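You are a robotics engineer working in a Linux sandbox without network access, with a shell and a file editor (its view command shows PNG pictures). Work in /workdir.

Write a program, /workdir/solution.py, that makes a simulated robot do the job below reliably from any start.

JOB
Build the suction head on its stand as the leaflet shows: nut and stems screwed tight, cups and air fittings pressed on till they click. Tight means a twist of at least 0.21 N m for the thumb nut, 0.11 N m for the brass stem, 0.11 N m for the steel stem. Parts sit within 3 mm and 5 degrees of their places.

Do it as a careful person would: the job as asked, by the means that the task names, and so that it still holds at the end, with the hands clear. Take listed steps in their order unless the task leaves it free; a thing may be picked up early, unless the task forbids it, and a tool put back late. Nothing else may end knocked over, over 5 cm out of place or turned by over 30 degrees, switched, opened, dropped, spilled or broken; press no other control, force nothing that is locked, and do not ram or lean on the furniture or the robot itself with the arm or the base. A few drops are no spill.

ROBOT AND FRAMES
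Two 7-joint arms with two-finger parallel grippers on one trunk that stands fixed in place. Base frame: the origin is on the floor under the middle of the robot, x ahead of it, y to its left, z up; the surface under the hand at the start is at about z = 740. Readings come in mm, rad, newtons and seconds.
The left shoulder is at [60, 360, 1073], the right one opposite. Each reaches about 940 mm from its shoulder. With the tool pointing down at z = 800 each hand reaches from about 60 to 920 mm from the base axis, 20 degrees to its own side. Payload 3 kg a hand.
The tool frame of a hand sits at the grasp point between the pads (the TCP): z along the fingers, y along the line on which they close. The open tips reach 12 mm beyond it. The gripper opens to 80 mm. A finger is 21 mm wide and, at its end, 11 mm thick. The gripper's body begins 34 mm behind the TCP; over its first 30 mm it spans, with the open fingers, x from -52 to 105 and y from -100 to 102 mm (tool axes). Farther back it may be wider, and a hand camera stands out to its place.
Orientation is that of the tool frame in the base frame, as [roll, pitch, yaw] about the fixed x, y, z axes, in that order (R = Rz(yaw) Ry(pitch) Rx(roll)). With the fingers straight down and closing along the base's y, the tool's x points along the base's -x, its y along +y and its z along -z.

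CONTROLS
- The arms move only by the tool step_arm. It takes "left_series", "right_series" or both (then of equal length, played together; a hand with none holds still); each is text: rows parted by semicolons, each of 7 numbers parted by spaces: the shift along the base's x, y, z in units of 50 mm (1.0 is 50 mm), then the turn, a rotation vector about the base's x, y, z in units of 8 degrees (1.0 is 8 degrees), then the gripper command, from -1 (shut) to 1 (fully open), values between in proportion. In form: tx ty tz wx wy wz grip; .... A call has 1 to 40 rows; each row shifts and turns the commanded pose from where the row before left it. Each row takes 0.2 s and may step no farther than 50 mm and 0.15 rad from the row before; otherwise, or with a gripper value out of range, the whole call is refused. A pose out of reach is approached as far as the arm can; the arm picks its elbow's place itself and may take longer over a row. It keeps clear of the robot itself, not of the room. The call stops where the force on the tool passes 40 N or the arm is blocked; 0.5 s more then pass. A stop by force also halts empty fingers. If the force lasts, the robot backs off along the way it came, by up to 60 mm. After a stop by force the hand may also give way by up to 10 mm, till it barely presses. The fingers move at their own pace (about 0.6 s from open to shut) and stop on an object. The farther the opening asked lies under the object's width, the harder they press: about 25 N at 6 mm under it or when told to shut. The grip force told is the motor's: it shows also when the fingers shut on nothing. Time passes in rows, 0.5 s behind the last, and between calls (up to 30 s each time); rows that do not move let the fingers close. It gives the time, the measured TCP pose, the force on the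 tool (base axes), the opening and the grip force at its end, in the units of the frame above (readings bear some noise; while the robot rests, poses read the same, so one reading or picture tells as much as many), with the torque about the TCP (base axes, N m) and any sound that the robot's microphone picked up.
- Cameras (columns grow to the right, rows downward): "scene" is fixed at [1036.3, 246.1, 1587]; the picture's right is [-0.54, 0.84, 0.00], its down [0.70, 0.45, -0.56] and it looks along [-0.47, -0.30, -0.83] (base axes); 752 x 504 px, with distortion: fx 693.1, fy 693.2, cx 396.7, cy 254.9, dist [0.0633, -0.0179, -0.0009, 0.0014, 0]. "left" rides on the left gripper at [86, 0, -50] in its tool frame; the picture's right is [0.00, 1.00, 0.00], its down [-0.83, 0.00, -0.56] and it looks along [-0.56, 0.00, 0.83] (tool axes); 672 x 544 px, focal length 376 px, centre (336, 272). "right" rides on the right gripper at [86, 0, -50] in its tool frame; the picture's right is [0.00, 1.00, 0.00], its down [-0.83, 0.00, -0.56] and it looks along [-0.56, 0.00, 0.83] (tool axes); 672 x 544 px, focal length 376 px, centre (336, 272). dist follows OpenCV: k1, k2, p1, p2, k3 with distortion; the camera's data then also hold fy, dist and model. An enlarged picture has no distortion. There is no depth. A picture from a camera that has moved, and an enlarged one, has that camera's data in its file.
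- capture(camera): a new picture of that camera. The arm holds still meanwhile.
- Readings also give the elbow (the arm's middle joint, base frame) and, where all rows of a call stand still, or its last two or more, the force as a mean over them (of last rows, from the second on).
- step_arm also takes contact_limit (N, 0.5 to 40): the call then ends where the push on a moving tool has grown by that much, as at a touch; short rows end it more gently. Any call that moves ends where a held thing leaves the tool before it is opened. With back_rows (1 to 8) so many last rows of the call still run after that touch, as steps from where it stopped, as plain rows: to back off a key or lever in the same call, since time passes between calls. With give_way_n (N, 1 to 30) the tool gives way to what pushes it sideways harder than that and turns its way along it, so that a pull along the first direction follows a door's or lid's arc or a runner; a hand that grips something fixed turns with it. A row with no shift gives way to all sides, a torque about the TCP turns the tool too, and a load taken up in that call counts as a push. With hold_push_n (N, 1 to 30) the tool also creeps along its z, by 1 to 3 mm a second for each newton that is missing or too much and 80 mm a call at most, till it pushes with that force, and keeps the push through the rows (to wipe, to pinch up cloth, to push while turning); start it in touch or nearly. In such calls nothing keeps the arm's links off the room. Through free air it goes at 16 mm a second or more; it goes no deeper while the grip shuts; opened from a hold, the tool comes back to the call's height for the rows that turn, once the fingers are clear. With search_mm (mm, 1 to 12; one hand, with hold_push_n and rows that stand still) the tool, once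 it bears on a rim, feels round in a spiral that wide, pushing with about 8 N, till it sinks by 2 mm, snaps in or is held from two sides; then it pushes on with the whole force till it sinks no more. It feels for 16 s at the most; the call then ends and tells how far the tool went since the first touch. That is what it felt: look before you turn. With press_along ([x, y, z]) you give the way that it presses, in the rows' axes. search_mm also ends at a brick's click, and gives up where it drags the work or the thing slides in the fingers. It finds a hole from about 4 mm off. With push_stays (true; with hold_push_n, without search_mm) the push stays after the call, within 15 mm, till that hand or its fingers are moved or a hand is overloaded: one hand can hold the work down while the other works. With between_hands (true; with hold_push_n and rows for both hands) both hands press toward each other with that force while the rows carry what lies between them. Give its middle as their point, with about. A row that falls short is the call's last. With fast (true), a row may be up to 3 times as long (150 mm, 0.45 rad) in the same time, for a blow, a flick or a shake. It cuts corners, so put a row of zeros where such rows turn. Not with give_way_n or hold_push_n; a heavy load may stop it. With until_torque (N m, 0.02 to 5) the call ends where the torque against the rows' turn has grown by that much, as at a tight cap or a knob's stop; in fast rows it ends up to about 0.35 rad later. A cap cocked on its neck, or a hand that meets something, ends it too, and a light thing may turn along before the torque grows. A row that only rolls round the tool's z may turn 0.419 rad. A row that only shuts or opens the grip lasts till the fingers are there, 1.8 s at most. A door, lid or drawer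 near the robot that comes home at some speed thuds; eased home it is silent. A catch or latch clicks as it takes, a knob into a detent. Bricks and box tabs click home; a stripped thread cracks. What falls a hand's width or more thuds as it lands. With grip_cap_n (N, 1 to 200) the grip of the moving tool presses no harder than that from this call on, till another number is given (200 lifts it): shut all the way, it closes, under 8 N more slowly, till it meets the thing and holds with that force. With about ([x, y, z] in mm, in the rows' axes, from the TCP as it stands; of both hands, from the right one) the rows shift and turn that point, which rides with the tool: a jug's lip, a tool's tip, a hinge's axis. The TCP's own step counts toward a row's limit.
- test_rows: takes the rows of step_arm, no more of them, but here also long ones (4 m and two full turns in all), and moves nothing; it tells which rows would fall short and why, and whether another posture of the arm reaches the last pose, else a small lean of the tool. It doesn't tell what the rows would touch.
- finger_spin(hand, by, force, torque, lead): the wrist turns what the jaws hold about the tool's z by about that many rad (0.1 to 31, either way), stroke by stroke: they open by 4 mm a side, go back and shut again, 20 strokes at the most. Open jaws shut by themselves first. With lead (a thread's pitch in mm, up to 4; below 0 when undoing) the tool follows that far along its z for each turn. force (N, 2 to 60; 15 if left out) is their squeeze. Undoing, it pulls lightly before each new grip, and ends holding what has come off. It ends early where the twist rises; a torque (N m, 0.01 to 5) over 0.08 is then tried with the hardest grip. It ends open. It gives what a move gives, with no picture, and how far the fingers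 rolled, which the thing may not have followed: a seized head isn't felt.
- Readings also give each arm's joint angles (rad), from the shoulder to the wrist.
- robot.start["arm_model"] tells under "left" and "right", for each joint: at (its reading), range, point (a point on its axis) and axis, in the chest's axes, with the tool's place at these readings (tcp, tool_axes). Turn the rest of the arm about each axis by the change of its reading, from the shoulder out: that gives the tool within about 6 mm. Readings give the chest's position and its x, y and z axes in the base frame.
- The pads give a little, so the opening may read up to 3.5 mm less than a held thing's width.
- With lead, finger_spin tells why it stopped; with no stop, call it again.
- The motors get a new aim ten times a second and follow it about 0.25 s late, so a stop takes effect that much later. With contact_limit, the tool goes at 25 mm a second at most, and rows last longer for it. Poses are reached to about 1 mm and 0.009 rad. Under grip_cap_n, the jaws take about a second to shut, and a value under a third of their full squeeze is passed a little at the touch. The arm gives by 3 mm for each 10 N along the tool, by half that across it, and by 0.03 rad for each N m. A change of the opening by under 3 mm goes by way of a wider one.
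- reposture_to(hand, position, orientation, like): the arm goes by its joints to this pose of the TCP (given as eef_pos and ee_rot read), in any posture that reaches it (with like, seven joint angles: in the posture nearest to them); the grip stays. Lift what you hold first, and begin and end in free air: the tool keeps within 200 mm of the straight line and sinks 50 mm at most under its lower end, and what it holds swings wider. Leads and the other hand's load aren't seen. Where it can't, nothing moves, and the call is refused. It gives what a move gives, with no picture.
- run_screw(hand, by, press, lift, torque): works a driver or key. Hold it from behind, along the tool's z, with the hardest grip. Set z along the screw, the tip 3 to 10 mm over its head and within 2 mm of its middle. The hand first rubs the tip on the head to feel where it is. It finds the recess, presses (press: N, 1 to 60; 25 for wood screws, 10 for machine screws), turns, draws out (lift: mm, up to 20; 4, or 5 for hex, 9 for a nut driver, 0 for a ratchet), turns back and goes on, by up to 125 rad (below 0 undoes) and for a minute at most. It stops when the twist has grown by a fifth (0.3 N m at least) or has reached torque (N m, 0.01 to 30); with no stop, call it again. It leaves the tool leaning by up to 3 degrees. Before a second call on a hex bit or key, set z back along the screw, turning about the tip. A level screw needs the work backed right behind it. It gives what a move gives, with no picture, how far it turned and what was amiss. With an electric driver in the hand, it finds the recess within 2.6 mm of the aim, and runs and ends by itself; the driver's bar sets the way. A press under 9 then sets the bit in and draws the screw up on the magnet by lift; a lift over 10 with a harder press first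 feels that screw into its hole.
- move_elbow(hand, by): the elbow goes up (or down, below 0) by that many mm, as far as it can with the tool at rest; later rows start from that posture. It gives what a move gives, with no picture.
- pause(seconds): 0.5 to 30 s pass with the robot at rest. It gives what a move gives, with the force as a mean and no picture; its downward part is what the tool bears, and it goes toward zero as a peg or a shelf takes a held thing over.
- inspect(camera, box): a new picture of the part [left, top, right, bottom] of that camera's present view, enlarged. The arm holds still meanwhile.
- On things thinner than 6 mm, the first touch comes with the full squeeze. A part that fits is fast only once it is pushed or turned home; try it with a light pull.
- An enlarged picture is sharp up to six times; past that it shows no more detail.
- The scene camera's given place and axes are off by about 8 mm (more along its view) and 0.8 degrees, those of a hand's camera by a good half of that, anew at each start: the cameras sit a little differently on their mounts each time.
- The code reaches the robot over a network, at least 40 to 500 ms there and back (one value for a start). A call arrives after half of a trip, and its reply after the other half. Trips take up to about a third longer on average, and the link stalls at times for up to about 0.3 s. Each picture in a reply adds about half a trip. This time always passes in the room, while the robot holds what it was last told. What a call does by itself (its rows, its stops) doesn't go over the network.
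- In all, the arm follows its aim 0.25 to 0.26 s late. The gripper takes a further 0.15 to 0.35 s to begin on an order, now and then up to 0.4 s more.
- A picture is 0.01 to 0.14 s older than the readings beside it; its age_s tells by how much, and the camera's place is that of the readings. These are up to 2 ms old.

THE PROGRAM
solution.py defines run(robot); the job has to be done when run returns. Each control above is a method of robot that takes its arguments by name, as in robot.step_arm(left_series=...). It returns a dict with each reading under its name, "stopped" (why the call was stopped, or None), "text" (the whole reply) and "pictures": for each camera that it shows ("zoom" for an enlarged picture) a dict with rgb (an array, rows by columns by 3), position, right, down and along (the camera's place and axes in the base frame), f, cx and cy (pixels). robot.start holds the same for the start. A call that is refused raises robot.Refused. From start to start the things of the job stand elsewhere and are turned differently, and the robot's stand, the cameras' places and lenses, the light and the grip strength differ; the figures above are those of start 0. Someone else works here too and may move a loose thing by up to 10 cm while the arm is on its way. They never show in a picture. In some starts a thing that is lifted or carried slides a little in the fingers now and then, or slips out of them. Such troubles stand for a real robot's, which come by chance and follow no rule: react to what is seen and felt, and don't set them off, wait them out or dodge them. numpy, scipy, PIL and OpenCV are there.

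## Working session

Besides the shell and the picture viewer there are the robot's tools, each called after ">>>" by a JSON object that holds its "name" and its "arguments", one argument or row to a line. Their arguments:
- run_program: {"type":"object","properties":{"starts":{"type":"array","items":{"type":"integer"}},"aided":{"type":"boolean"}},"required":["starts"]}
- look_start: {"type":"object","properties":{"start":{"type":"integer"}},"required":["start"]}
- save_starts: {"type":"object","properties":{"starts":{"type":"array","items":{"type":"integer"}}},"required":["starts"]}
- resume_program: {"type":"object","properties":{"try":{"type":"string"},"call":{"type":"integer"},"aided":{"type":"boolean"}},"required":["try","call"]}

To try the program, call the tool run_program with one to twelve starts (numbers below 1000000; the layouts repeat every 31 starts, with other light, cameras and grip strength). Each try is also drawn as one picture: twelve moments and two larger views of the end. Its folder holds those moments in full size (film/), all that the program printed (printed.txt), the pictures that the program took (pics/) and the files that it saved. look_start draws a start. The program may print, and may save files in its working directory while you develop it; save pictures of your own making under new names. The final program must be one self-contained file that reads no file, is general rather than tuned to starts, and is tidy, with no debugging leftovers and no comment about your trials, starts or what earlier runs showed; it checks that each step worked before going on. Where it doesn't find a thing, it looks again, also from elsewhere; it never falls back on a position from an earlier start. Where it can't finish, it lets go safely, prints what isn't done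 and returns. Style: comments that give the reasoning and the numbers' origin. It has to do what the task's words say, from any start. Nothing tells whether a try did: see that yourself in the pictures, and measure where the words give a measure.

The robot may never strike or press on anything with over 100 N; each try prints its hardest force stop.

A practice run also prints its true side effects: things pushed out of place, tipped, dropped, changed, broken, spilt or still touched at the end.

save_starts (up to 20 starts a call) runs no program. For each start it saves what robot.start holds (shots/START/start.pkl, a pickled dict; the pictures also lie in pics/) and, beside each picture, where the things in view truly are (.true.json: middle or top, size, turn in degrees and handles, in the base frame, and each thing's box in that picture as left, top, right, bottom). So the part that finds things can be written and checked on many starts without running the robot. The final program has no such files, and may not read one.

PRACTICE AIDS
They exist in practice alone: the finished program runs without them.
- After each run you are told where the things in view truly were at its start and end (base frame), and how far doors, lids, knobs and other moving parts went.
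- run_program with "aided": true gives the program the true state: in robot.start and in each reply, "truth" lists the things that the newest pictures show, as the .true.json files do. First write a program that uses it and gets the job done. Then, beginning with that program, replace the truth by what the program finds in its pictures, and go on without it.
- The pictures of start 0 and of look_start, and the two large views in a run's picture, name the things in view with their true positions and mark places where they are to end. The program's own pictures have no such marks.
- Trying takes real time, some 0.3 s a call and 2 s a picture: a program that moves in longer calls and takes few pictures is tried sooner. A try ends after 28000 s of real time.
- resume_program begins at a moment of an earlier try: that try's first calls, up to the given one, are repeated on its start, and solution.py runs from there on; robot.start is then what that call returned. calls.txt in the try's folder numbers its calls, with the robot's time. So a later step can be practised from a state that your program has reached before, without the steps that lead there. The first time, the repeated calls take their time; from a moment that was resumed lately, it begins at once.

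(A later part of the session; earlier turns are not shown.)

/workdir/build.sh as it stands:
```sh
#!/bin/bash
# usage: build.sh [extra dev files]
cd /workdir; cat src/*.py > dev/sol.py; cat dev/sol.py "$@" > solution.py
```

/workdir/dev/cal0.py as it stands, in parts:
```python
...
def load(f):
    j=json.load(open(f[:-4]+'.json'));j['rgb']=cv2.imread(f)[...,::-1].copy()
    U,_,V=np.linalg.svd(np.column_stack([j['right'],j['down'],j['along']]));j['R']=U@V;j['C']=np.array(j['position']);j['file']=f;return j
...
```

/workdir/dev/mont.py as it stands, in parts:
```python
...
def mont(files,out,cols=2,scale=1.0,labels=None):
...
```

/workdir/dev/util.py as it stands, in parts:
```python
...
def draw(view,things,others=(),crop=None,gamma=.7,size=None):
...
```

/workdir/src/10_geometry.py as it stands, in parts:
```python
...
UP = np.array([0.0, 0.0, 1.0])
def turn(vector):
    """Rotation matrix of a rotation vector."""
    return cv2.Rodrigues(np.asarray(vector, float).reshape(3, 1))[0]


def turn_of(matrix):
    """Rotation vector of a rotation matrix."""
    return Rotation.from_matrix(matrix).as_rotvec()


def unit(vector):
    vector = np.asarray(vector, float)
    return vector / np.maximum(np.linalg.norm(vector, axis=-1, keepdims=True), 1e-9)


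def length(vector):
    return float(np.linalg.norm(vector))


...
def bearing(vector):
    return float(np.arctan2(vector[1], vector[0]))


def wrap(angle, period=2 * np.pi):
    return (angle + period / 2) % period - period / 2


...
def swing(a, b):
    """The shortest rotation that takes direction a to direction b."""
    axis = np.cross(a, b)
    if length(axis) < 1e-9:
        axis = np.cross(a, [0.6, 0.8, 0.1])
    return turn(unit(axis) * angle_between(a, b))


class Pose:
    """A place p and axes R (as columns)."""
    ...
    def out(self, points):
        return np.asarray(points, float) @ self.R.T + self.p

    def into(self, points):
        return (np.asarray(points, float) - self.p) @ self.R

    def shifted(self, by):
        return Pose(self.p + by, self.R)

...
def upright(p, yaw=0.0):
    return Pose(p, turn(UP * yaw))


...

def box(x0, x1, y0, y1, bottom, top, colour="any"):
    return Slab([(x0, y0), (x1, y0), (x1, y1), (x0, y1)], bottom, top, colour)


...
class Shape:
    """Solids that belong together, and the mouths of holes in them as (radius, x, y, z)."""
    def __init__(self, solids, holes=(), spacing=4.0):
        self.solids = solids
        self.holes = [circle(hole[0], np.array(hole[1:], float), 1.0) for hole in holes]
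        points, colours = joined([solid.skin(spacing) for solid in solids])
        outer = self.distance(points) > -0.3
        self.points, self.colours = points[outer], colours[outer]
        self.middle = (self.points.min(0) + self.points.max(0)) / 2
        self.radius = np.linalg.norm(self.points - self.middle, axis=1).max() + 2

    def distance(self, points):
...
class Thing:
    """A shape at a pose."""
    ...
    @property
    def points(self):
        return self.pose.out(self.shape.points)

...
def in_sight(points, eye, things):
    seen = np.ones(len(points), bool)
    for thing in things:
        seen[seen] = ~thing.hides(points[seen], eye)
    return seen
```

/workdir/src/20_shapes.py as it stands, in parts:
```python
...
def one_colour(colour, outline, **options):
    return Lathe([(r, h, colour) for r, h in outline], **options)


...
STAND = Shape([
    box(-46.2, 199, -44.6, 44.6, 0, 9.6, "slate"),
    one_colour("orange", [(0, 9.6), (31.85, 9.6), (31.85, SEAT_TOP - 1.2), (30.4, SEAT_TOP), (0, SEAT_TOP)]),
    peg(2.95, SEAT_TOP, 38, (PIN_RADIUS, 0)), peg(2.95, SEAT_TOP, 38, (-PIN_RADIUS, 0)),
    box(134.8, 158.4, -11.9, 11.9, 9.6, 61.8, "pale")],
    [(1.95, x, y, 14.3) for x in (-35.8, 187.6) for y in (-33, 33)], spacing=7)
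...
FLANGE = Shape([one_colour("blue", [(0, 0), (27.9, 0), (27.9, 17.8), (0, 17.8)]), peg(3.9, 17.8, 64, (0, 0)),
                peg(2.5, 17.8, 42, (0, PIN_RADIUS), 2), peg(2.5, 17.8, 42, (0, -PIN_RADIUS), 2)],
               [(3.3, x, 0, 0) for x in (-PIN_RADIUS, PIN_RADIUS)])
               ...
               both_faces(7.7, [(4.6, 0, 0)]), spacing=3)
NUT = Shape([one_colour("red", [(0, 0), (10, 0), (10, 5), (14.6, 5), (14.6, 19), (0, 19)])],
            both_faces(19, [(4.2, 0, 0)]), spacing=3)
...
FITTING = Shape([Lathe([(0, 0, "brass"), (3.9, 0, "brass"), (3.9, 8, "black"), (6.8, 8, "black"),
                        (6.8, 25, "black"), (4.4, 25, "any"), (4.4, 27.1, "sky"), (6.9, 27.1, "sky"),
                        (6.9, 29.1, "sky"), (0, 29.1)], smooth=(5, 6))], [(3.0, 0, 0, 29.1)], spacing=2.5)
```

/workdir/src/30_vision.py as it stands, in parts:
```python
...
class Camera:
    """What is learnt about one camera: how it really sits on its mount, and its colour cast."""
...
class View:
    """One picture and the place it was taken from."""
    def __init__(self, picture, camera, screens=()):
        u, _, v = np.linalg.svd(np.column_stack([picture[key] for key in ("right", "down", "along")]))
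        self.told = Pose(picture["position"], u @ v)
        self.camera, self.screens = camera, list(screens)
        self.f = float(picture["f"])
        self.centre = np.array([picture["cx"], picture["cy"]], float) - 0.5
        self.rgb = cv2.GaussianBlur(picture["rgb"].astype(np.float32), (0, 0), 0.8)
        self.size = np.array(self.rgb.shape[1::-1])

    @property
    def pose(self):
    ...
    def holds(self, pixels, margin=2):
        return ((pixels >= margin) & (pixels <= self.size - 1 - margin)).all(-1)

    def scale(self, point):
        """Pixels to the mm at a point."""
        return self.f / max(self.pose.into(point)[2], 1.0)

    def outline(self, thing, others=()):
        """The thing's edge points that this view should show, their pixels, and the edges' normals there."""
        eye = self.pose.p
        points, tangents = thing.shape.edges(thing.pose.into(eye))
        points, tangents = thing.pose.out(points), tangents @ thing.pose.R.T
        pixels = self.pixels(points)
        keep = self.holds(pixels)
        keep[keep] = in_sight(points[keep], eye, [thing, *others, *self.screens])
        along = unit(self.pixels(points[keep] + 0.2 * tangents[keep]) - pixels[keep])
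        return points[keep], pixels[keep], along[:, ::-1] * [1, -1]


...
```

```bash
cd /workdir; python3 - <<'E'
s=open('src/10_geometry.py').read()
s=s.replace('''def box(x0''','''class Moved:
    """A solid set at a pose within its shape."""

    def __init__(self, solid, pose):
        self.solid, self.pose = solid, pose

    def distance(self, points):
        return self.solid.distance(self.pose.into(points))

    def edges(self, eye):
        points, tangents = self.solid.edges(self.pose.into(eye))
        return self.pose.out(points), tangents @ self.pose.R.T

    def skin(self, spacing):
        points, colours = self.solid.skin(spacing)
        return self.pose.out(points), colours


def box(x0''')
s=s.replace('''        self.middle = (self.points.min(0) + self.points.max(0)) / 2
        self.radius = np.linalg.norm(self.points - self.middle, axis=1).max() + 2
''','''        self.cloud = np.concatenate([self.points, self.edges(UP * 1e6)[0]])
        self.middle = (self.cloud.min(0) + self.cloud.max(0)) / 2
        self.radius = np.linalg.norm(self.cloud - self.middle, axis=1).max() + 1
''')
s=s.replace('''    def points(self):
        return self.pose.out(self.shape.points)''','''    def cloud(self):
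        return self.pose.out(self.shape.cloud)''')
open('src/10_geometry.py','w').write(s)
s=open('src/20_shapes.py').read()
s=s.replace("(10, 5), (14.6, 5)","(10, 7), (14.6, 7)")
s=s.rstrip()+'''
# The leaflet's board leans back from its lower edge (the x axis) over a foot that lies on the mat.
LEAFLET = Shape([Moved(box(-210, 210, 0, 297, -3, 0, "pale"), Pose(R=turn([np.radians(63), 0, 0]))),
                 box(-210, 210, 6, 193, 0, 1, "any")], spacing=12)

# The hand in the tool frame. A finger is drawn with its pad's face at y = 0.
FINGER = Shape([box(-10.5, 10.5, 0, 14, -5.5, 12), box(-10.5, 10.5, 5, 20, -13, -5.5),
                box(-10.5, 10.5, 12, 27, -34, -13)], spacing=8)
LENS = Pose([86, 0, -50], [[0, -0.8266, -0.5628], [1, 0, 0], [0, -0.5628, 0.8266]])
PALM = Shape([box(-20, 20, -103, 103, -60, -34), box(-28, 28, -105, 105, -134, -60),
              box(-52, -20, -16, 16, -80, -41), box(28, 80, -6, 6, -96, -68),
              Moved(box(-14, 14, -14, 14, -27, 0), LENS),
              one_colour("any", [(0, -215), (46, -215), (46, -107), (0, -107)])], spacing=18)


def fingers(tool, width):
    return [Thing(FINGER, tool @ upright([0, side * width / 2, 0], np.pi * (side < 0))) for side in (1, -1)]


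'''
open('src/20_shapes.py','w').write(s)
E
cat > src/35_search.py <<'E'
def ramp(value, zero, one):
    return np.clip((value - zero) / (one - zero), 0, 1)


def mat_colour(rgb):
    """The mat's colour in a picture, or None if little of it shows. It is the one large green area."""
    a, b = np.log((rgb[..., 0] + 4) / (rgb[..., 1] + 4)), np.log((rgb[..., 2] + 4) / (rgb[..., 1] + 4))
    green = (a + b < -0.27) & (a < -0.05) & (b < 0.08) & (a > -0.55) & (rgb[..., 1] > 40)
    return np.median(rgb[green], axis=0) if green.mean() > 0.05 else None


class Sketch:
    """A picture made smaller and turned into evidence, from 0 to 1, for edges and for colours."""

    WAYS = 8

    def __init__(self, view, shrink):
        self.shrink = shrink
        rgb = cv2.resize(view.rgb, None, fx=1 / shrink, fy=1 / shrink, interpolation=cv2.INTER_AREA)
        self.size = np.array(rgb.shape[1::-1])
        light = cv2.blur(rgb.mean(2), (3, 3))[..., None] + 30
        dx, dy = (cv2.Sobel(rgb, cv2.CV_32F, *order) / (4 * light) for order in ((1, 0), (0, 1)))
        slopes = np.array([np.linalg.norm(dx * np.cos(a) + dy * np.sin(a), axis=2)
                           for a in np.arange(self.WAYS) * np.pi / self.WAYS], np.float32)
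        slopes /= slopes + 0.12
        # An edge that crosses the model's edge speaks against it.
        self.edges = slopes - 0.6 * np.roll(slopes, self.WAYS // 2, 0)
        self.busy = slopes.max(0)
        # Beside white, the mat has 0.78 of the red and 0.915 of the blue: that undoes the colour cast.
        plain = (rgb / view.camera.cast * [0.78, 1, 0.915] + 0.05).astype(np.float32)
        a, b = np.log(plain[..., 0] / plain[..., 1]), np.log(plain[..., 2] / plain[..., 1])
        light, yellowness = plain.mean(2), -b / np.maximum(a, 0.05)
        neutral = ramp(a, -0.19, -0.1) * ramp(a, 0.3, 0.18) * ramp(np.abs(b), 0.35, 0.22)
        self.colours = {
            "mat": ramp(a, -0.1, -0.17) * ramp(b, 0.1, 0.02) * ramp(b, -0.35, -0.25),
            "blue": ramp(b - a, 0.4, 0.65) * ramp(b, 0.05, 0.2),
            "red": ramp(a, 0.2, 0.45) * ramp(yellowness, 0.4, 0.2),
            "orange": ramp(a, 0.15, 0.3) * ramp(yellowness, 0.12, 0.3) * ramp(yellowness, 2.2, 1.5),
            "brass": ramp(b, -0.25, -0.45) * ramp(yellowness, 1.4, 2.2),
            "black": np.maximum(neutral * ramp(light, 0.85, 0.5), ramp(light, 0.36, 0.24) * ramp(a, 0.4, 0.2)),
            "slate": neutral * ramp(light, 1.3, 1.0) * ramp(light, 0.25, 0.4),
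            "steel": neutral * ramp(light, 0.3, 0.5),
            "grey": neutral * ramp(light, 0.65, 0.9),
            "pale": neutral * ramp(light, 0.8, 1.1)}
        self.colours["sky"] = self.colours["blue"]
        self.open = np.ones(rgb.shape[:2], np.uint8)
        for screen in view.screens:
            hull = cv2.convexHull((view.pixels(screen.cloud) / shrink).astype(np.int32))
            cv2.fillConvexPoly(self.open, hull, 0)

    def cells(self, pixels):
        """Row and column of full-size pixels."""
        cells = ((pixels + 0.5) / self.shrink).astype(np.int32)
        return np.clip(cells[..., 1], 0, self.size[1] - 1), np.clip(cells[..., 0], 0, self.size[0] - 1)


def sketch(view, point, step):
    """The view's sketch in which a pixel is about two thirds of a search step (mm) at the point."""
    grade = max(0, round(2 * np.log2(view.scale(point) * step / 1.5)))
    if grade not in view.sketches:
        view.sketches[grade] = Sketch(view, 2 ** (grade / 2))
    return view.sketches[grade]


def likeness(thing, shifts, views, step, others=(), past_fingers=False):
    """How much the views look like the thing, shifted by each of the shifts: 0 to about 0.8.
    Views in which a finger covers the place are left out, unless it is looked for between the fingers."""
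    total, count = np.zeros(len(shifts)), np.zeros(len(shifts))
    for view in views:
        spots = view.pixels(thing.middle + shifts)
        seen = view.holds(spots, min(12, thing.shape.radius) * view.scale(thing.middle))
        drawn = sketch(view, thing.middle, step)
        if not past_fingers:
            seen &= drawn.open[drawn.cells(spots)] > 0
        if not seen.any():
            continue
        moves = (spots[seen] - view.pixels(thing.middle))[:, None]
        _, pixels, normals = view.outline(thing, others, past_fingers)
        if len(pixels) < 10:
            continue
        thin = slice(None, None, 1 + len(pixels) // 160)
        pixels, normals = pixels[thin], normals[thin]
        ways = np.round(np.arctan2(normals[:, 1], normals[:, 0]) * Sketch.WAYS / np.pi).astype(int) % Sketch.WAYS
        edges = drawn.edges[(ways, *drawn.cells(pixels + moves))].mean(1)
        thin = slice(None, None, 1 + len(thing.shape.points) // 200)
        points, colours = thing.pose.out(thing.shape.points[thin]), thing.shape.colours[thin]
        keep = (colours != "any") & view.holds(view.pixels(points))
        keep[keep] = in_sight(points[keep], view.pose.p, [thing, *others, *view.screens * past_fingers])
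        paint = sum(drawn.colours[colour][drawn.cells(view.pixels(points[keep & (colours == colour)]) + moves)].sum(1)
                    for colour in set(colours[keep])) / max(keep.sum(), 1)
        # Edges alone are everywhere, so they count in full only where the colour is right too.
        total[seen] += np.maximum(edges, 0) * (0.3 + 0.7 * paint) + 0.2 * paint
        count[seen] += 1
    return total / (count + 0.2)


def square(reach, step):
    """Level shifts on a grid."""
    line = np.arange(-round(reach / step), round(reach / step) + 1) * step
    return np.array([(x, y, 0.0) for x in line for y in line])


def best_match(shape, poses, shifts, views, step, others=(), past_fingers=False):
    """The best of all poses with all shifts, as (likeness, pose)."""
    best = (-1.0, None)
    for pose in poses:
        scores = likeness(Thing(shape, pose), shifts, views, step, others, past_fingers)
        if scores.max() > best[0]:
            best = (float(scores.max()), pose.shifted(shifts[scores.argmax()]))
    return best


class Chart:
    """The bench from above, on a grid that covers all that the hands can reach."""

    CELL = 2.0
    X, Y = np.arange(200, 1060, CELL), np.arange(-620, 620, CELL)
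    GRID = np.stack(np.meshgrid(X, Y, [0.0], indexing="ij"), -1)[:, :, 0]

    @classmethod
    def of(cls, views, evidence, height):
        """For each view, the evidence at that height; NaN where the view doesn't show the place."""
        layers = []
        for view in views:
            drawn = sketch(view, view.pose.out([0, 0, view.pose.p[2] - np.mean(height)]), 1.5)
            pixels = view.pixels(cls.GRID + UP * np.asarray(height)[..., None])
            cells = drawn.cells(pixels)
            layers.append(np.where(view.holds(pixels) & (drawn.open[cells] > 0), evidence(drawn)[cells], np.nan))
        return np.ma.masked_invalid(layers)

    @classmethod
    def colour(cls, views, colour, height):
        return cls.of(views, lambda drawn: drawn.colours[colour], height).mean(0).filled(0)

    @classmethod
    def peaks(cls, chart, size, least, most):
        """Where the chart, smoothed over a thing's size, peaks: best first."""
        smooth = ndimage.uniform_filter(chart, max(1, round(size / cls.CELL)))
        smooth = ndimage.gaussian_filter(smooth, 0.15 * size / cls.CELL)
        tops = np.argwhere((smooth >= ndimage.maximum_filter(smooth, max(3, round(size / cls.CELL)))) & (smooth > least))
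        tops = tops[np.argsort(-smooth[tuple(tops.T)])]
        spots = []
        for top in tops:
            if len(spots) < most and all(length(cls.GRID[tuple(top)] - spot) > size / 2 for spot in spots):
                spots.append(cls.GRID[tuple(top)])
        return spots

    @classmethod
    def cells(cls, points):
        cells = np.round((points[..., :2] - [cls.X[0], cls.Y[0]]) / cls.CELL).astype(int)
        return np.clip(cells[..., 0], 0, len(cls.X) - 1), np.clip(cells[..., 1], 0, len(cls.Y) - 1)


E
python3 - <<'E'
s=open('/workdir/src/30_vision.py').read()
s=s.replace('''        self.size = np.array(self.rgb.shape[1::-1])
''','''        self.size = np.array(self.rgb.shape[1::-1])
        self.sketches = {}
''')
s=s.replace("def outline(self, thing, others=()):","def outline(self, thing, others=(), screened=True):").replace("[thing, *others, *self.screens])","[thing, *others, *self.screens * screened])")
open('/workdir/src/30_vision.py','w').write(s)
E
cat > src/40_arm.py <<'E'
# ---------------------------------------------------------------------------
# An arm: what it can reach, and its controls in terms of poses.
# ---------------------------------------------------------------------------

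POINTING_DOWN = np.diag([-1.0, 1.0, -1.0])


def tool_axes(yaw, lean=(0, 0, 0)):
    """Fingers down and turned by yaw (at 0 the camera is on the robot's side), then leant by a rotation vector."""
    return turn(lean) @ turn(UP * yaw) @ POINTING_DOWN


def yaw_and_lean(axes):
    lean = swing(-UP, axes[:, 2])
    return bearing((lean.T @ axes @ POINTING_DOWN)[:, 0]), turn_of(lean)


def line(start, end, step, long_way=False):
    """Poses from start to end, one for each row; a row may turn 0.15 rad (task sheet)."""
    (yaw, lean), (end_yaw, end_lean) = yaw_and_lean(start.R), yaw_and_lean(end.R)
    spin = wrap(end_yaw - yaw)
    spin -= 2 * np.pi * np.sign(spin) * long_way
    count = max(1, int(np.ceil(max(length(end.p - start.p) / step, np.hypot(spin, length(end_lean - lean)) / 0.135))))
    return [Pose(start.p + (end.p - start.p) * share, tool_axes(yaw + spin * share, lean + (end_lean - lean) * share))
            for share in np.arange(1, count + 1) / count]


class Joints:
    """The arm's model from robot.start, to tell beforehand whether and how it reaches a pose."""

    # Straighter than this the elbow gains next to no reach, and the arm falls short.
    LEAST_BEND = 0.72

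    def __init__(self, start, name):
        model = start["arm_model"][name]
        chest = Pose(start["chest position"], np.transpose(start["chest axes"]))
        self.at = np.array(model["at"])
        self.points, self.axes = chest.out(model["point"]), unit(np.array(model["axis"]) @ chest.R.T)
        self.tool = chest @ Pose(model["tcp"], Rotation.from_matrix(np.transpose(model["tool_axes"])).as_matrix())
        self.low, self.high = np.array(model["range"]).T + [[0.08], [-0.08]]
        self.low[3] = self.LEAST_BEND
        self.shoulder = self.points[0]

    def forward(self, angles):
        """The tool's pose, and a point and the axis of each joint."""
        R, p, points, axes = np.eye(3), np.zeros(3), [], []
        for point, axis, angle in zip(self.points, self.axes, angles - self.at):
            points.append(R @ point + p)
            axes.append(R @ axis)
            R = R @ turn(axis * angle)
            p = points[-1] - R @ point
        return Pose(p, R) @ self.tool, np.array(points), np.array(axes)

    def solve(self, pose, angles=None):
        """Joint angles for a pose, with the elbow up, or None. From given angles it goes the direct way."""
        if angles is None:
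            angles = self.at.copy()
            swivel = bearing(pose.p - self.shoulder) - bearing(self.tool.p - self.shoulder)
            angles[0] += swivel * self.axes[0, 2]
            middle = (self.low[6] + self.high[6]) / 2
            spin = yaw_and_lean(pose.R)[0] - yaw_and_lean(self.tool.R)[0] - swivel
            angles[6] = middle + wrap(angles[6] + spin * self.axes[6, 2] - middle)
        for _ in range(25):
            tool, points, axes = self.forward(angles)
            error = np.r_[pose.p - tool.p, 300 * cv2.Rodrigues(pose.R @ tool.R.T)[0].ravel()]
            if length(error) < 1.0:
                return angles
            slopes = np.r_[np.cross(axes, tool.p - points).T, 300 * axes.T]
            inverse = slopes.T @ np.linalg.inv(slopes @ slopes.T + 100 * np.eye(6))
            lift = -0.1 * angles[2] * np.eye(7)[2]
            step = inverse @ (error - slopes @ lift) + lift
            angles = np.clip(angles + step * min(1, 0.5 / np.abs(step).max()), self.low, self.high)
        return None

    def may_reach(self, pose):
        """A quick first test: the wrist's distance from the shoulder (719 mm with the arm straight)."""
        flange = pose.out([0, 0, -207]) - self.shoulder
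        along = flange @ pose.axis
        return np.hypot(along, length(flange - along * pose.axis) - 88) < 715


class Arm:
    def __init__(self, robot, name):
        self.robot, self.name = robot, name
        self.joints, self.camera = Joints(robot.start, name), Camera()
        self.side = np.sign(self.joints.shoulder[1])
        self.order = 80.0  # the opening asked for
        self.load = None  # the part in the hand ...
        self.hold = None  # ... and its pose in the tool frame
        self.read(robot.start)

    def read(self, reply):
        self.pose = Pose(reply[self.name + "_eef_pos"],
                         Rotation.from_euler("xyz", reply[self.name + "_ee_rot"]).as_matrix())
        self.width = reply[self.name + "_gripper_width"]
        self.angles = np.array(reply[self.name + "_joint angles"])
        self.force = np.array(reply.get(self.name + "_mean force", reply[self.name + "_contact_force"]))
        self.moment = np.array(reply[self.name + "_moment"])
        self.stopped, self.text = reply["stopped"], reply["text"]
        if self.load:
            self.load.pose = self.pose @ self.hold

    def call(self, control, **arguments):
        self.read(getattr(self.robot, control)(**arguments))
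        return not self.stopped

    def follow(self, poses, **options):
        """Steps through the poses, counted from where the tool is. False if it was stopped on the way."""
        rows = [[*((b.p - a.p) / 50), *(np.degrees(turn_of(b.R @ a.R.T)) / 8), self.order / 40 - 1]
                for a, b in zip([self.pose] + poses, poses)]
        for first in range(0, len(rows), 40):
            series = "; ".join(" ".join(f"{value:.5f}" for value in row) for row in rows[first:first + 40])
            if not self.call("step_arm", **{self.name + "_series": series}, **options):
                return False
        return True

    def move(self, pose, step=30, **options):
        return self.follow(line(self.pose, pose, step), **options)

    def rest(self, rows=2, **options):
        return self.follow([self.pose] * rows, **options)

    def settle(self, pose, within=0.5, tries=4):
        """The joints stick by up to a millimetre, so the last bit goes by the readings."""
        for _ in range(tries):
            if length(pose.p - self.pose.p) < within and length(turn_of(pose.R @ self.pose.R.T)) < within / 60:
                break
            self.follow(line(self.pose, pose, 10) + [pose])

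    def grip(self, width):
        self.order = float(np.clip(width, 0, 80))
        self.rest(1)

    def view(self, point=None, size=None):
        """A picture: all of it, or enlarged to so many mm round a point."""
        screens = fingers(self.pose, self.width)
        if point is None:
            return View(self.robot.capture(camera=self.name)["pictures"][self.name], self.camera, screens)
        whole = self.robot.start["pictures"][self.name]
        frame = np.array(whole["rgb"].shape[1::-1])
        local = (self.pose @ LENS @ self.camera.error).into(point)
        # Past six times an enlarged picture shows no more (task sheet).
        half = frame / 2 * np.clip(size * whole["f"] / local[2] / frame[1], 1 / 6, 0.98)
        centre = np.clip(local[:2] / local[2] * whole["f"] + [whole["cx"], whole["cy"]], half, frame - half)
        reply = self.robot.inspect(camera=self.name, box=[int(v) for v in np.r_[centre - half, centre + half]])
        return View(reply["pictures"]["zoom"], self.camera, screens)


E
./build.sh; cat > dev/t1.py <<'E'
from g4 import *
class Rb: start=pickle.load(open('shots/3/start.pkl','rb'))
a=Arm(Rb,'left');t=time.time()
print(a.joints.solve(Pose([560.8,101.1,961],tool_axes(0))),time.time()-t)
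for y in(-4,-3,-1,1.4,2):print(a.joints.solve(Pose([560.8,101.1,961],tool_axes(y))))
for x in(780,800,810,820):print(a.joints.solve(Pose([x,100,810],tool_axes(0))),a.joints.may_reach(Pose([x,100,810],tool_axes(0))))
print(len(STAND.cloud),len(LEAFLET.cloud),len(FLANGE.cloud),len(PALM.cloud),len(FITTING.cloud))
ims=[]
for s in(5,19,23):
    st=pickle.load(open(f'shots/{s}/start.pkl','rb'));L=[x for x in json.load(open(f'shots/{s}/pics/000_scene.true.json'))['things'] if x['name']=='leaflet'][0]
    p=upright(L['centre'][:2]+[740],np.radians(L['yaw']))@Pose([0,-96.5,0])
    ims.append(draw(View(st['pictures']['scene'],Camera()),[Thing(LEAFLET,p)])[:400,:500])
mont(ims,'v/a.png',3)
E
time python3 dev/t1.py
```

```text
[ 0.391  0.181  0.088  2.139 -0.022  0.823  0.492] 0.0028891563415527344
[ 0.391  0.181  0.088  2.138 -0.022  0.823 -3.508]
[ 0.391  0.181  0.088  2.138 -0.022  0.823 -2.508]
[ 0.391  0.181  0.088  2.139 -0.022  0.823 -0.508]
[ 0.391  0.181  0.088  2.138 -0.022  0.823  1.892]
None
[ 0.3    1.03   0.072  1.141 -0.075  0.973  0.379] True
[ 0.301  1.131  0.068  0.952 -0.07   1.06   0.364] True
[ 0.302  1.197  0.067  0.83  -0.07   1.116  0.356] True
None False
2061 3602 879 1416 381
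real	0m2.075s
user	0m1.780s
sys	0m0.286s
```

View /workdir/v/a.png

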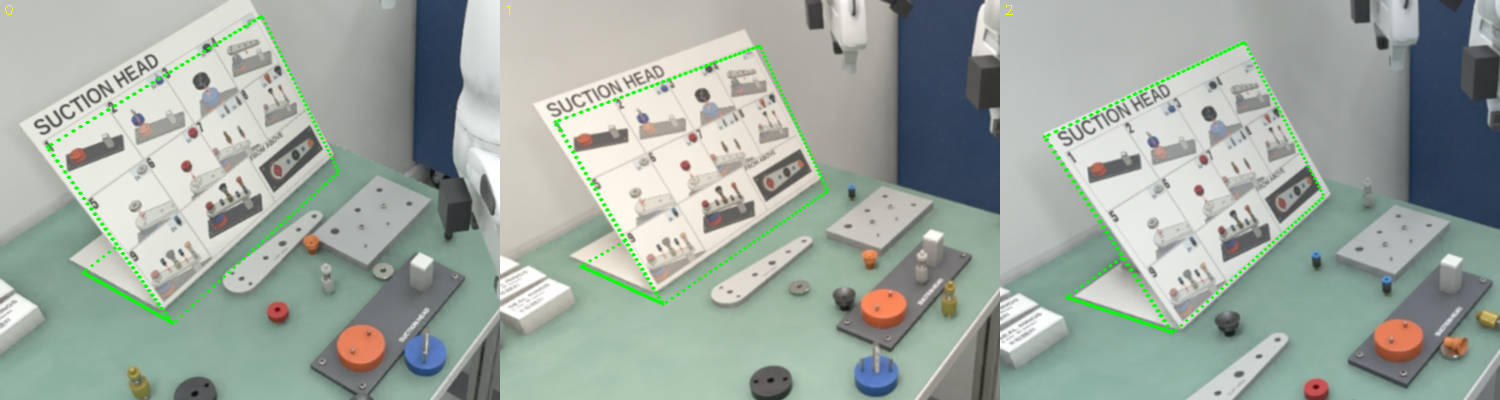

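```bash
cd /workdir && ls -la . src dev runs && cat build.sh && cat src/00_head.py src/10_geometry.py
```

```text
.:
total 84
drwxr-xr-x  9 agent agent  4096 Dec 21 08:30 .
drwxr-xr-x 22 root  root   4096 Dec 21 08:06 ..
-rwxr-xr-x  1 agent agent   122 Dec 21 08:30 build.sh
drwxr-xr-x  2 agent agent  4096 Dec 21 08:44 dev
-rw-r--r--  1 agent agent   825 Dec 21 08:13 mont.py
drwxr-xr-x  2 agent agent  4096 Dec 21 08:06 pics
drwxr-xr-x  8 agent agent  4096 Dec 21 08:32 runs
drwxr-xr-x 33 agent agent  4096 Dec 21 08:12 shots
-rw-r--r--  1 agent agent 38750 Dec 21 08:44 solution.py
drwxr-xr-x  2 agent agent  4096 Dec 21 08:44 src
drwxr-xr-x  3 agent agent  4096 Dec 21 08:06 start0
drwxr-xr-x  2 agent agent  4096 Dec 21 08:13 v

dev:
total 108
drwxr-xr-x 2 agent agent  4096 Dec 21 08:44 .
drwxr-xr-x 9 agent agent  4096 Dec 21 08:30 ..
-rw-r--r-- 1 agent agent  1960 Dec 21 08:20 base.py
-rw-r--r-- 1 agent agent   603 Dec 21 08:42 c1.py
-rw-r--r-- 1 agent agent  2151 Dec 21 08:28 cal0.py
-rw-r--r-- 1 agent agent   256 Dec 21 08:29 cal3.npy
-rw-r--r-- 1 agent agent   533 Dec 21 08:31 cams3.pkl
-rw-r--r-- 1 agent agent  1986 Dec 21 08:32 e1.py
-rw-r--r-- 1 agent agent  1420 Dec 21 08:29 g1.py
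-rw-r--r-- 1 agent agent  1117 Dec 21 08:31 g2.py
-rw-r--r-- 1 agent agent   588 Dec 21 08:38 g3.py
-rw-r--r-- 1 agent agent  1303 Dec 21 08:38 g4.py
-rw-r--r-- 1 agent agent   437 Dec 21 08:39 g5.py
-rw-r--r-- 1 agent agent   678 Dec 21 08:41 g6.py
-rw-r--r-- 1 agent agent   825 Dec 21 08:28 mont.py
-rw-r--r-- 1 agent agent 38750 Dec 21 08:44 sol.py
-rw-r--r-- 1 agent agent   870 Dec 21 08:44 t1.py
-rw-r--r-- 1 agent agent  2256 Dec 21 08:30 util.py

runs:
total 32
drwxr-xr-x 8 agent agent 4096 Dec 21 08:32 .
drwxr-xr-x 9 agent agent 4096 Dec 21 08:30 ..
drwxr-xr-x 4 agent agent 4096 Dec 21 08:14 003_start5
drwxr-xr-x 4 agent agent 4096 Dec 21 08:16 004_start3
drwxr-xr-x 4 agent agent 4096 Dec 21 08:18 005_start3
drwxr-xr-x 4 agent agent 4096 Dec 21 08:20 006_start3
drwxr-xr-x 4 agent agent 4096 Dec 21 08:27 007_start3
drwxr-xr-x 4 agent agent 4096 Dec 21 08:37 008_start3

src:
total 56
drwxr-xr-x 2 agent agent  4096 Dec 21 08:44 .
drwxr-xr-x 9 agent agent  4096 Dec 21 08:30 ..
-rw-r--r-- 1 agent agent   165 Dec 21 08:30 00_head.py
-rw-r--r-- 1 agent agent 11693 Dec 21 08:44 10_geometry.py
-rw-r--r-- 1 agent agent  5150 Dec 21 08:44 20_shapes.py
-rw-r--r-- 1 agent agent  6478 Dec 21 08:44 30_vision.py
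-rw-r--r-- 1 agent agent  7915 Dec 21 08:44 35_search.py
-rw-r--r-- 1 agent agent  7349 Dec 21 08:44 40_arm.py
#!/bin/bash
# usage: build.sh [extra dev files]
cd /workdir; cat src/*.py > dev/sol.py; cat dev/sol.py "$@" > solution.py
"""Builds the suction head on its stand."""

import itertools

import cv2
import numpy as np
from scipy import ndimage
from scipy.spatial.transform import Rotation

# ---------------------------------------------------------------------------
# Geometry: poses and solids. Lengths are mm, angles rad, forces N.
# ---------------------------------------------------------------------------

UP = np.array([0.0, 0.0, 1.0])


def turn(vector):
    """Rotation matrix of a rotation vector."""
    return cv2.Rodrigues(np.asarray(vector, float).reshape(3, 1))[0]


def turn_of(matrix):
    """Rotation vector of a rotation matrix."""
    return Rotation.from_matrix(matrix).as_rotvec()


def unit(vector):
    vector = np.asarray(vector, float)
    return vector / np.maximum(np.linalg.norm(vector, axis=-1, keepdims=True), 1e-9)


def length(vector):
    return float(np.linalg.norm(vector))


def level(angle):
    """The horizontal direction at this angle from the base's x."""
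    return np.array([np.cos(angle), np.sin(angle), 0.0])


def bearing(vector):
    return float(np.arctan2(vector[1], vector[0]))


def wrap(angle, period=2 * np.pi):
    return (angle + period / 2) % period - period / 2


def angle_between(a, b):
    return float(np.arccos(np.clip(unit(a) @ unit(b), -1, 1)))


def swing(a, b):
    """The shortest rotation that takes direction a to direction b."""
    axis = np.cross(a, b)
    if length(axis) < 1e-9:
        axis = np.cross(a, [0.6, 0.8, 0.1])
    return turn(unit(axis) * angle_between(a, b))


class Pose:
    """A place p and axes R (as columns)."""

    def __init__(self, p=(0, 0, 0), R=None):
        self.p = np.array(p, float)
        self.R = np.eye(3) if R is None else np.array(R, float)

    def __matmul__(self, other):
        return Pose(self.p + self.R @ other.p, self.R @ other.R)

    def inverse(self):
        return Pose(-self.R.T @ self.p, self.R.T)

    def out(self, points):
        return np.asarray(points, float) @ self.R.T + self.p

    def into(self, points):
        return (np.asarray(points, float) - self.p) @ self.R

    def shifted(self, by):
        return Pose(self.p + by, self.R)

    def raised(self, by):
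        return Pose(self.p + UP * by, self.R)

    def turned(self, vector, about=None):
        about = self.p if about is None else about
        R = turn(vector)
        return Pose(about + R @ (self.p - about), R @ self.R)

    def toward(self, other, share):
        return Pose(self.p + (other.p - self.p) * share,
                    turn(turn_of(other.R @ self.R.T) * share) @ self.R)

    @property
    def axis(self):
        return self.R[:, 2]

    @property
    def yaw(self):
        return bearing(self.R[:, 0])

    @property
    def tilt(self):
        return angle_between(self.axis, UP)


def upright(p, yaw=0.0):
    return Pose(p, turn(UP * yaw))


def circle(radius, centre, spacing=1.5):
    """Points and tangents round a level circle."""
    count = int(np.clip(2 * np.pi * radius / spacing, 14, 72))
    a = np.arange(count) * 2 * np.pi / count
    c, s, zero = np.cos(a), np.sin(a), np.zeros(count)
    return np.c_[c, s, zero] * radius + centre, np.c_[-s, c, zero]


def segment(a, b, spacing=1.5):
    """Points and tangents along a straight edge, its ends left out."""
    a, b = np.array(a, float), np.array(b, float)
    count = int(np.clip(length(b - a) / spacing, 1, 36))
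    share = (np.arange(count)[:, None] + 0.5) / count
    return a + (b - a) * share, np.tile(unit(b - a), (count, 1))


def joined(pieces):
    return tuple(np.concatenate(column) for column in zip(*pieces))


class Lathe:
    """A turned solid. Its outline runs from the axis at the bottom to the axis at the top, as
    (radius, height, colour of the face that begins there)."""

    CELL, RIM = 0.2, 14.0

    def __init__(self, outline, at=(0, 0), smooth=()):
        self.rh = np.array([point[:2] for point in outline], float)
        self.colours = [point[2] for point in outline[:-1]]
        self.at = np.array([at[0], at[1], 0.0])
        self.rings = [circle(r, self.at + UP * h) for k, (r, h) in enumerate(self.rh)
                      if r > 0 and k not in smooth]
        self.low = np.array([0.0, self.rh[:, 1].min() - self.RIM])
        self.high = self.rh.max(0) + self.RIM
        r, h = np.meshgrid(*(np.arange(a, b + self.CELL, self.CELL) for a, b in zip(self.low, self.high)),
                           indexing="ij")
        gap, inside = np.full(r.shape, np.inf), np.zeros(r.shape, bool)
        for (r0, h0), (r1, h1) in zip(self.rh, self.rh[1:]):
            share = np.clip(((r - r0) * (r1 - r0) + (h - h0) * (h1 - h0))
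                            / ((r1 - r0) ** 2 + (h1 - h0) ** 2), 0, 1)
            gap = np.minimum(gap, np.hypot(r - r0 - share * (r1 - r0), h - h0 - share * (h1 - h0)))
            if h0 != h1:
                inside ^= ((h0 > h) != (h1 > h)) & (r < r0 + (h - h0) * (r1 - r0) / (h1 - h0))
        self.field = np.where(inside, -gap, gap).astype(np.float32)

    def distance(self, points):
        r = np.hypot(points[..., 0] - self.at[0], points[..., 1] - self.at[1])
        h = points[..., 2]
        rc, hc = np.minimum(r, self.high[0]), np.clip(h, self.low[1], self.high[1])
        near = self.field[(rc / self.CELL + 0.5).astype(int), ((hc - self.low[1]) / self.CELL + 0.5).astype(int)]
        return near + np.hypot(r - rc, h - hc)

    def edges(self, eye):
        """Its rings, and the lines where each face turns away from the eye."""
        pieces, eye = list(self.rings), eye - self.at
        for (r0, h0), (r1, h1) in zip(self.rh, self.rh[1:]):
            if abs(h1 - h0) > 1.4:
                cosine = (r0 + (r1 - r0) / (h1 - h0) * (eye[2] - h0)) / max(np.hypot(*eye[:2]), 1e-6)
                for side in (-1, 1) if abs(cosine) < 0.95 else ():
                    way = level(bearing(eye) + side * np.arccos(cosine))
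                    pieces.append(segment(self.at + way * r0 + UP * h0, self.at + way * r1 + UP * h1))
        return joined(pieces)

    def skin(self, spacing):
        points, colours = [], []
        for a, b, colour in zip(self.rh, self.rh[1:], self.colours):
            for r, h, _ in segment([*a, 0], [*b, 0], spacing)[0]:
                count = max(3, int(2 * np.pi * r / spacing))
                angles = np.arange(count) * 2 * np.pi / count + h
                points += [self.at + level(angle) * r + UP * h for angle in angles]
                colours += [colour] * count
        return np.array(points), np.array(colours)


class Slab:
    """A convex outline (counter-clockwise) drawn out from one height to another."""

    def __init__(self, outline, bottom, top, colour):
        self.corners = np.array(outline, float)
        self.bottom, self.top, self.colour = bottom, top, colour
        sides = np.roll(self.corners, -1, 0) - self.corners
        self.normals = unit(np.c_[sides[:, 1], -sides[:, 0]])
        self.offsets = (self.normals * self.corners).sum(1)
        self.lines = joined([segment([*a, z], [*(a + side), z], 3) for z in (bottom, top)
                             for a, side in zip(self.corners, sides)]
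                            + [segment([*a, bottom], [*a, top], 3) for a in self.corners if len(sides) == 4])

    def distance(self, points):
        across = (points[..., :2] @ self.normals.T - self.offsets).max(-1)
        along = np.maximum(self.bottom - points[..., 2], points[..., 2] - self.top)
        return np.minimum(np.maximum(across, along), 0) + np.hypot(np.maximum(across, 0), np.maximum(along, 0))

    def edges(self, eye):
        return self.lines

    def skin(self, spacing):
        low, high = self.corners.min(0), self.corners.max(0)
        grid = np.stack(np.meshgrid(*(np.arange(a + spacing / 2, b, spacing) for a, b in zip(low, high))), -1)
        grid = grid[(grid @ self.normals.T - self.offsets).max(-1) < -1]
        points = [np.c_[grid, np.full(len(grid), z)] for z in (self.bottom, self.top)]
        for z in segment([0, 0, self.bottom], [0, 0, self.top], spacing)[0][:, 2]:
            points += [segment([*a, z], [*b, z], spacing)[0]
                       for a, b in zip(self.corners, np.roll(self.corners, -1, 0))]
        points = np.concatenate(points)
        return points, np.array([self.colour] * len(points))


class Moved:
    """A solid set at a pose within its shape."""

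    def __init__(self, solid, pose):
        self.solid, self.pose = solid, pose

    def distance(self, points):
        return self.solid.distance(self.pose.into(points))

    def edges(self, eye):
        points, tangents = self.solid.edges(self.pose.into(eye))
        return self.pose.out(points), tangents @ self.pose.R.T

    def skin(self, spacing):
        points, colours = self.solid.skin(spacing)
        return self.pose.out(points), colours


def box(x0, x1, y0, y1, bottom, top, colour="any"):
    return Slab([(x0, y0), (x1, y0), (x1, y1), (x0, y1)], bottom, top, colour)


def peg(radius, bottom, top, at, tip=1.5):
    """A steel pin with a tapered tip."""
    return Lathe([(0, bottom, "any"), (radius, bottom, "any"), (radius, top - tip, "any"),
                  (radius - 0.7 * tip, top, "any"), (0, top)], at, smooth=(2,))


class Shape:
    """Solids that belong together, and the mouths of holes in them as (radius, x, y, z)."""

    def __init__(self, solids, holes=(), spacing=4.0):
        self.solids = solids
        self.holes = [circle(hole[0], np.array(hole[1:], float), 1.0) for hole in holes]
        points, colours = joined([solid.skin(spacing) for solid in solids])
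        outer = self.distance(points) > -0.3
        self.points, self.colours = points[outer], colours[outer]
        self.cloud = np.concatenate([self.points, self.edges(UP * 1e6)[0]])
        self.middle = (self.cloud.min(0) + self.cloud.max(0)) / 2
        self.radius = np.linalg.norm(self.cloud - self.middle, axis=1).max() + 1

    def distance(self, points):
        return np.min([solid.distance(points) for solid in self.solids], axis=0)

    def edges(self, eye):
        return joined([solid.edges(eye) for solid in self.solids] + self.holes)


class Thing:
    """A shape at a pose."""

    def __init__(self, shape, pose):
        self.shape, self.pose = shape, pose

    @property
    def middle(self):
        return self.pose.out(self.shape.middle)

    @property
    def cloud(self):
        return self.pose.out(self.shape.cloud)

    def distance(self, points):
        return self.shape.distance(self.pose.into(points))

    def gap(self, points):
        """Least distance to any of the points; only those near the thing are tried."""
        rough = np.linalg.norm(points - self.middle, axis=-1) - self.shape.radius
        near = rough < 30
        return float(self.distance(points[near]).min()) if near.any() else float(rough.min())

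    def hides(self, points, eye):
        """Which of the points the thing hides from the eye: their sight lines are walked."""
        ways = unit(eye - points)
        along = ((self.middle - points) * ways).sum(1)
        half = self.shape.radius ** 2 - ((self.middle - points) ** 2).sum(1) + along ** 2
        half = np.sqrt(np.maximum(half, 0))
        begin = np.maximum(along - half, 0.5)
        end = np.minimum(along + half, np.linalg.norm(eye - points, axis=1))
        hidden = np.zeros(len(points), bool)
        walking = np.flatnonzero(begin < end)
        while len(walking):
            gap = self.distance(points[walking] + ways[walking] * begin[walking, None])
            hidden[walking] = gap < -0.25
            begin[walking] += np.maximum(gap, 0.8)
            walking = walking[~hidden[walking] & (begin[walking] < end[walking])]
        return hidden


def in_sight(points, eye, things):
    seen = np.ones(len(points), bool)
    for thing in things:
        seen[seen] = ~thing.hides(points[seen], eye)
    return seen
```

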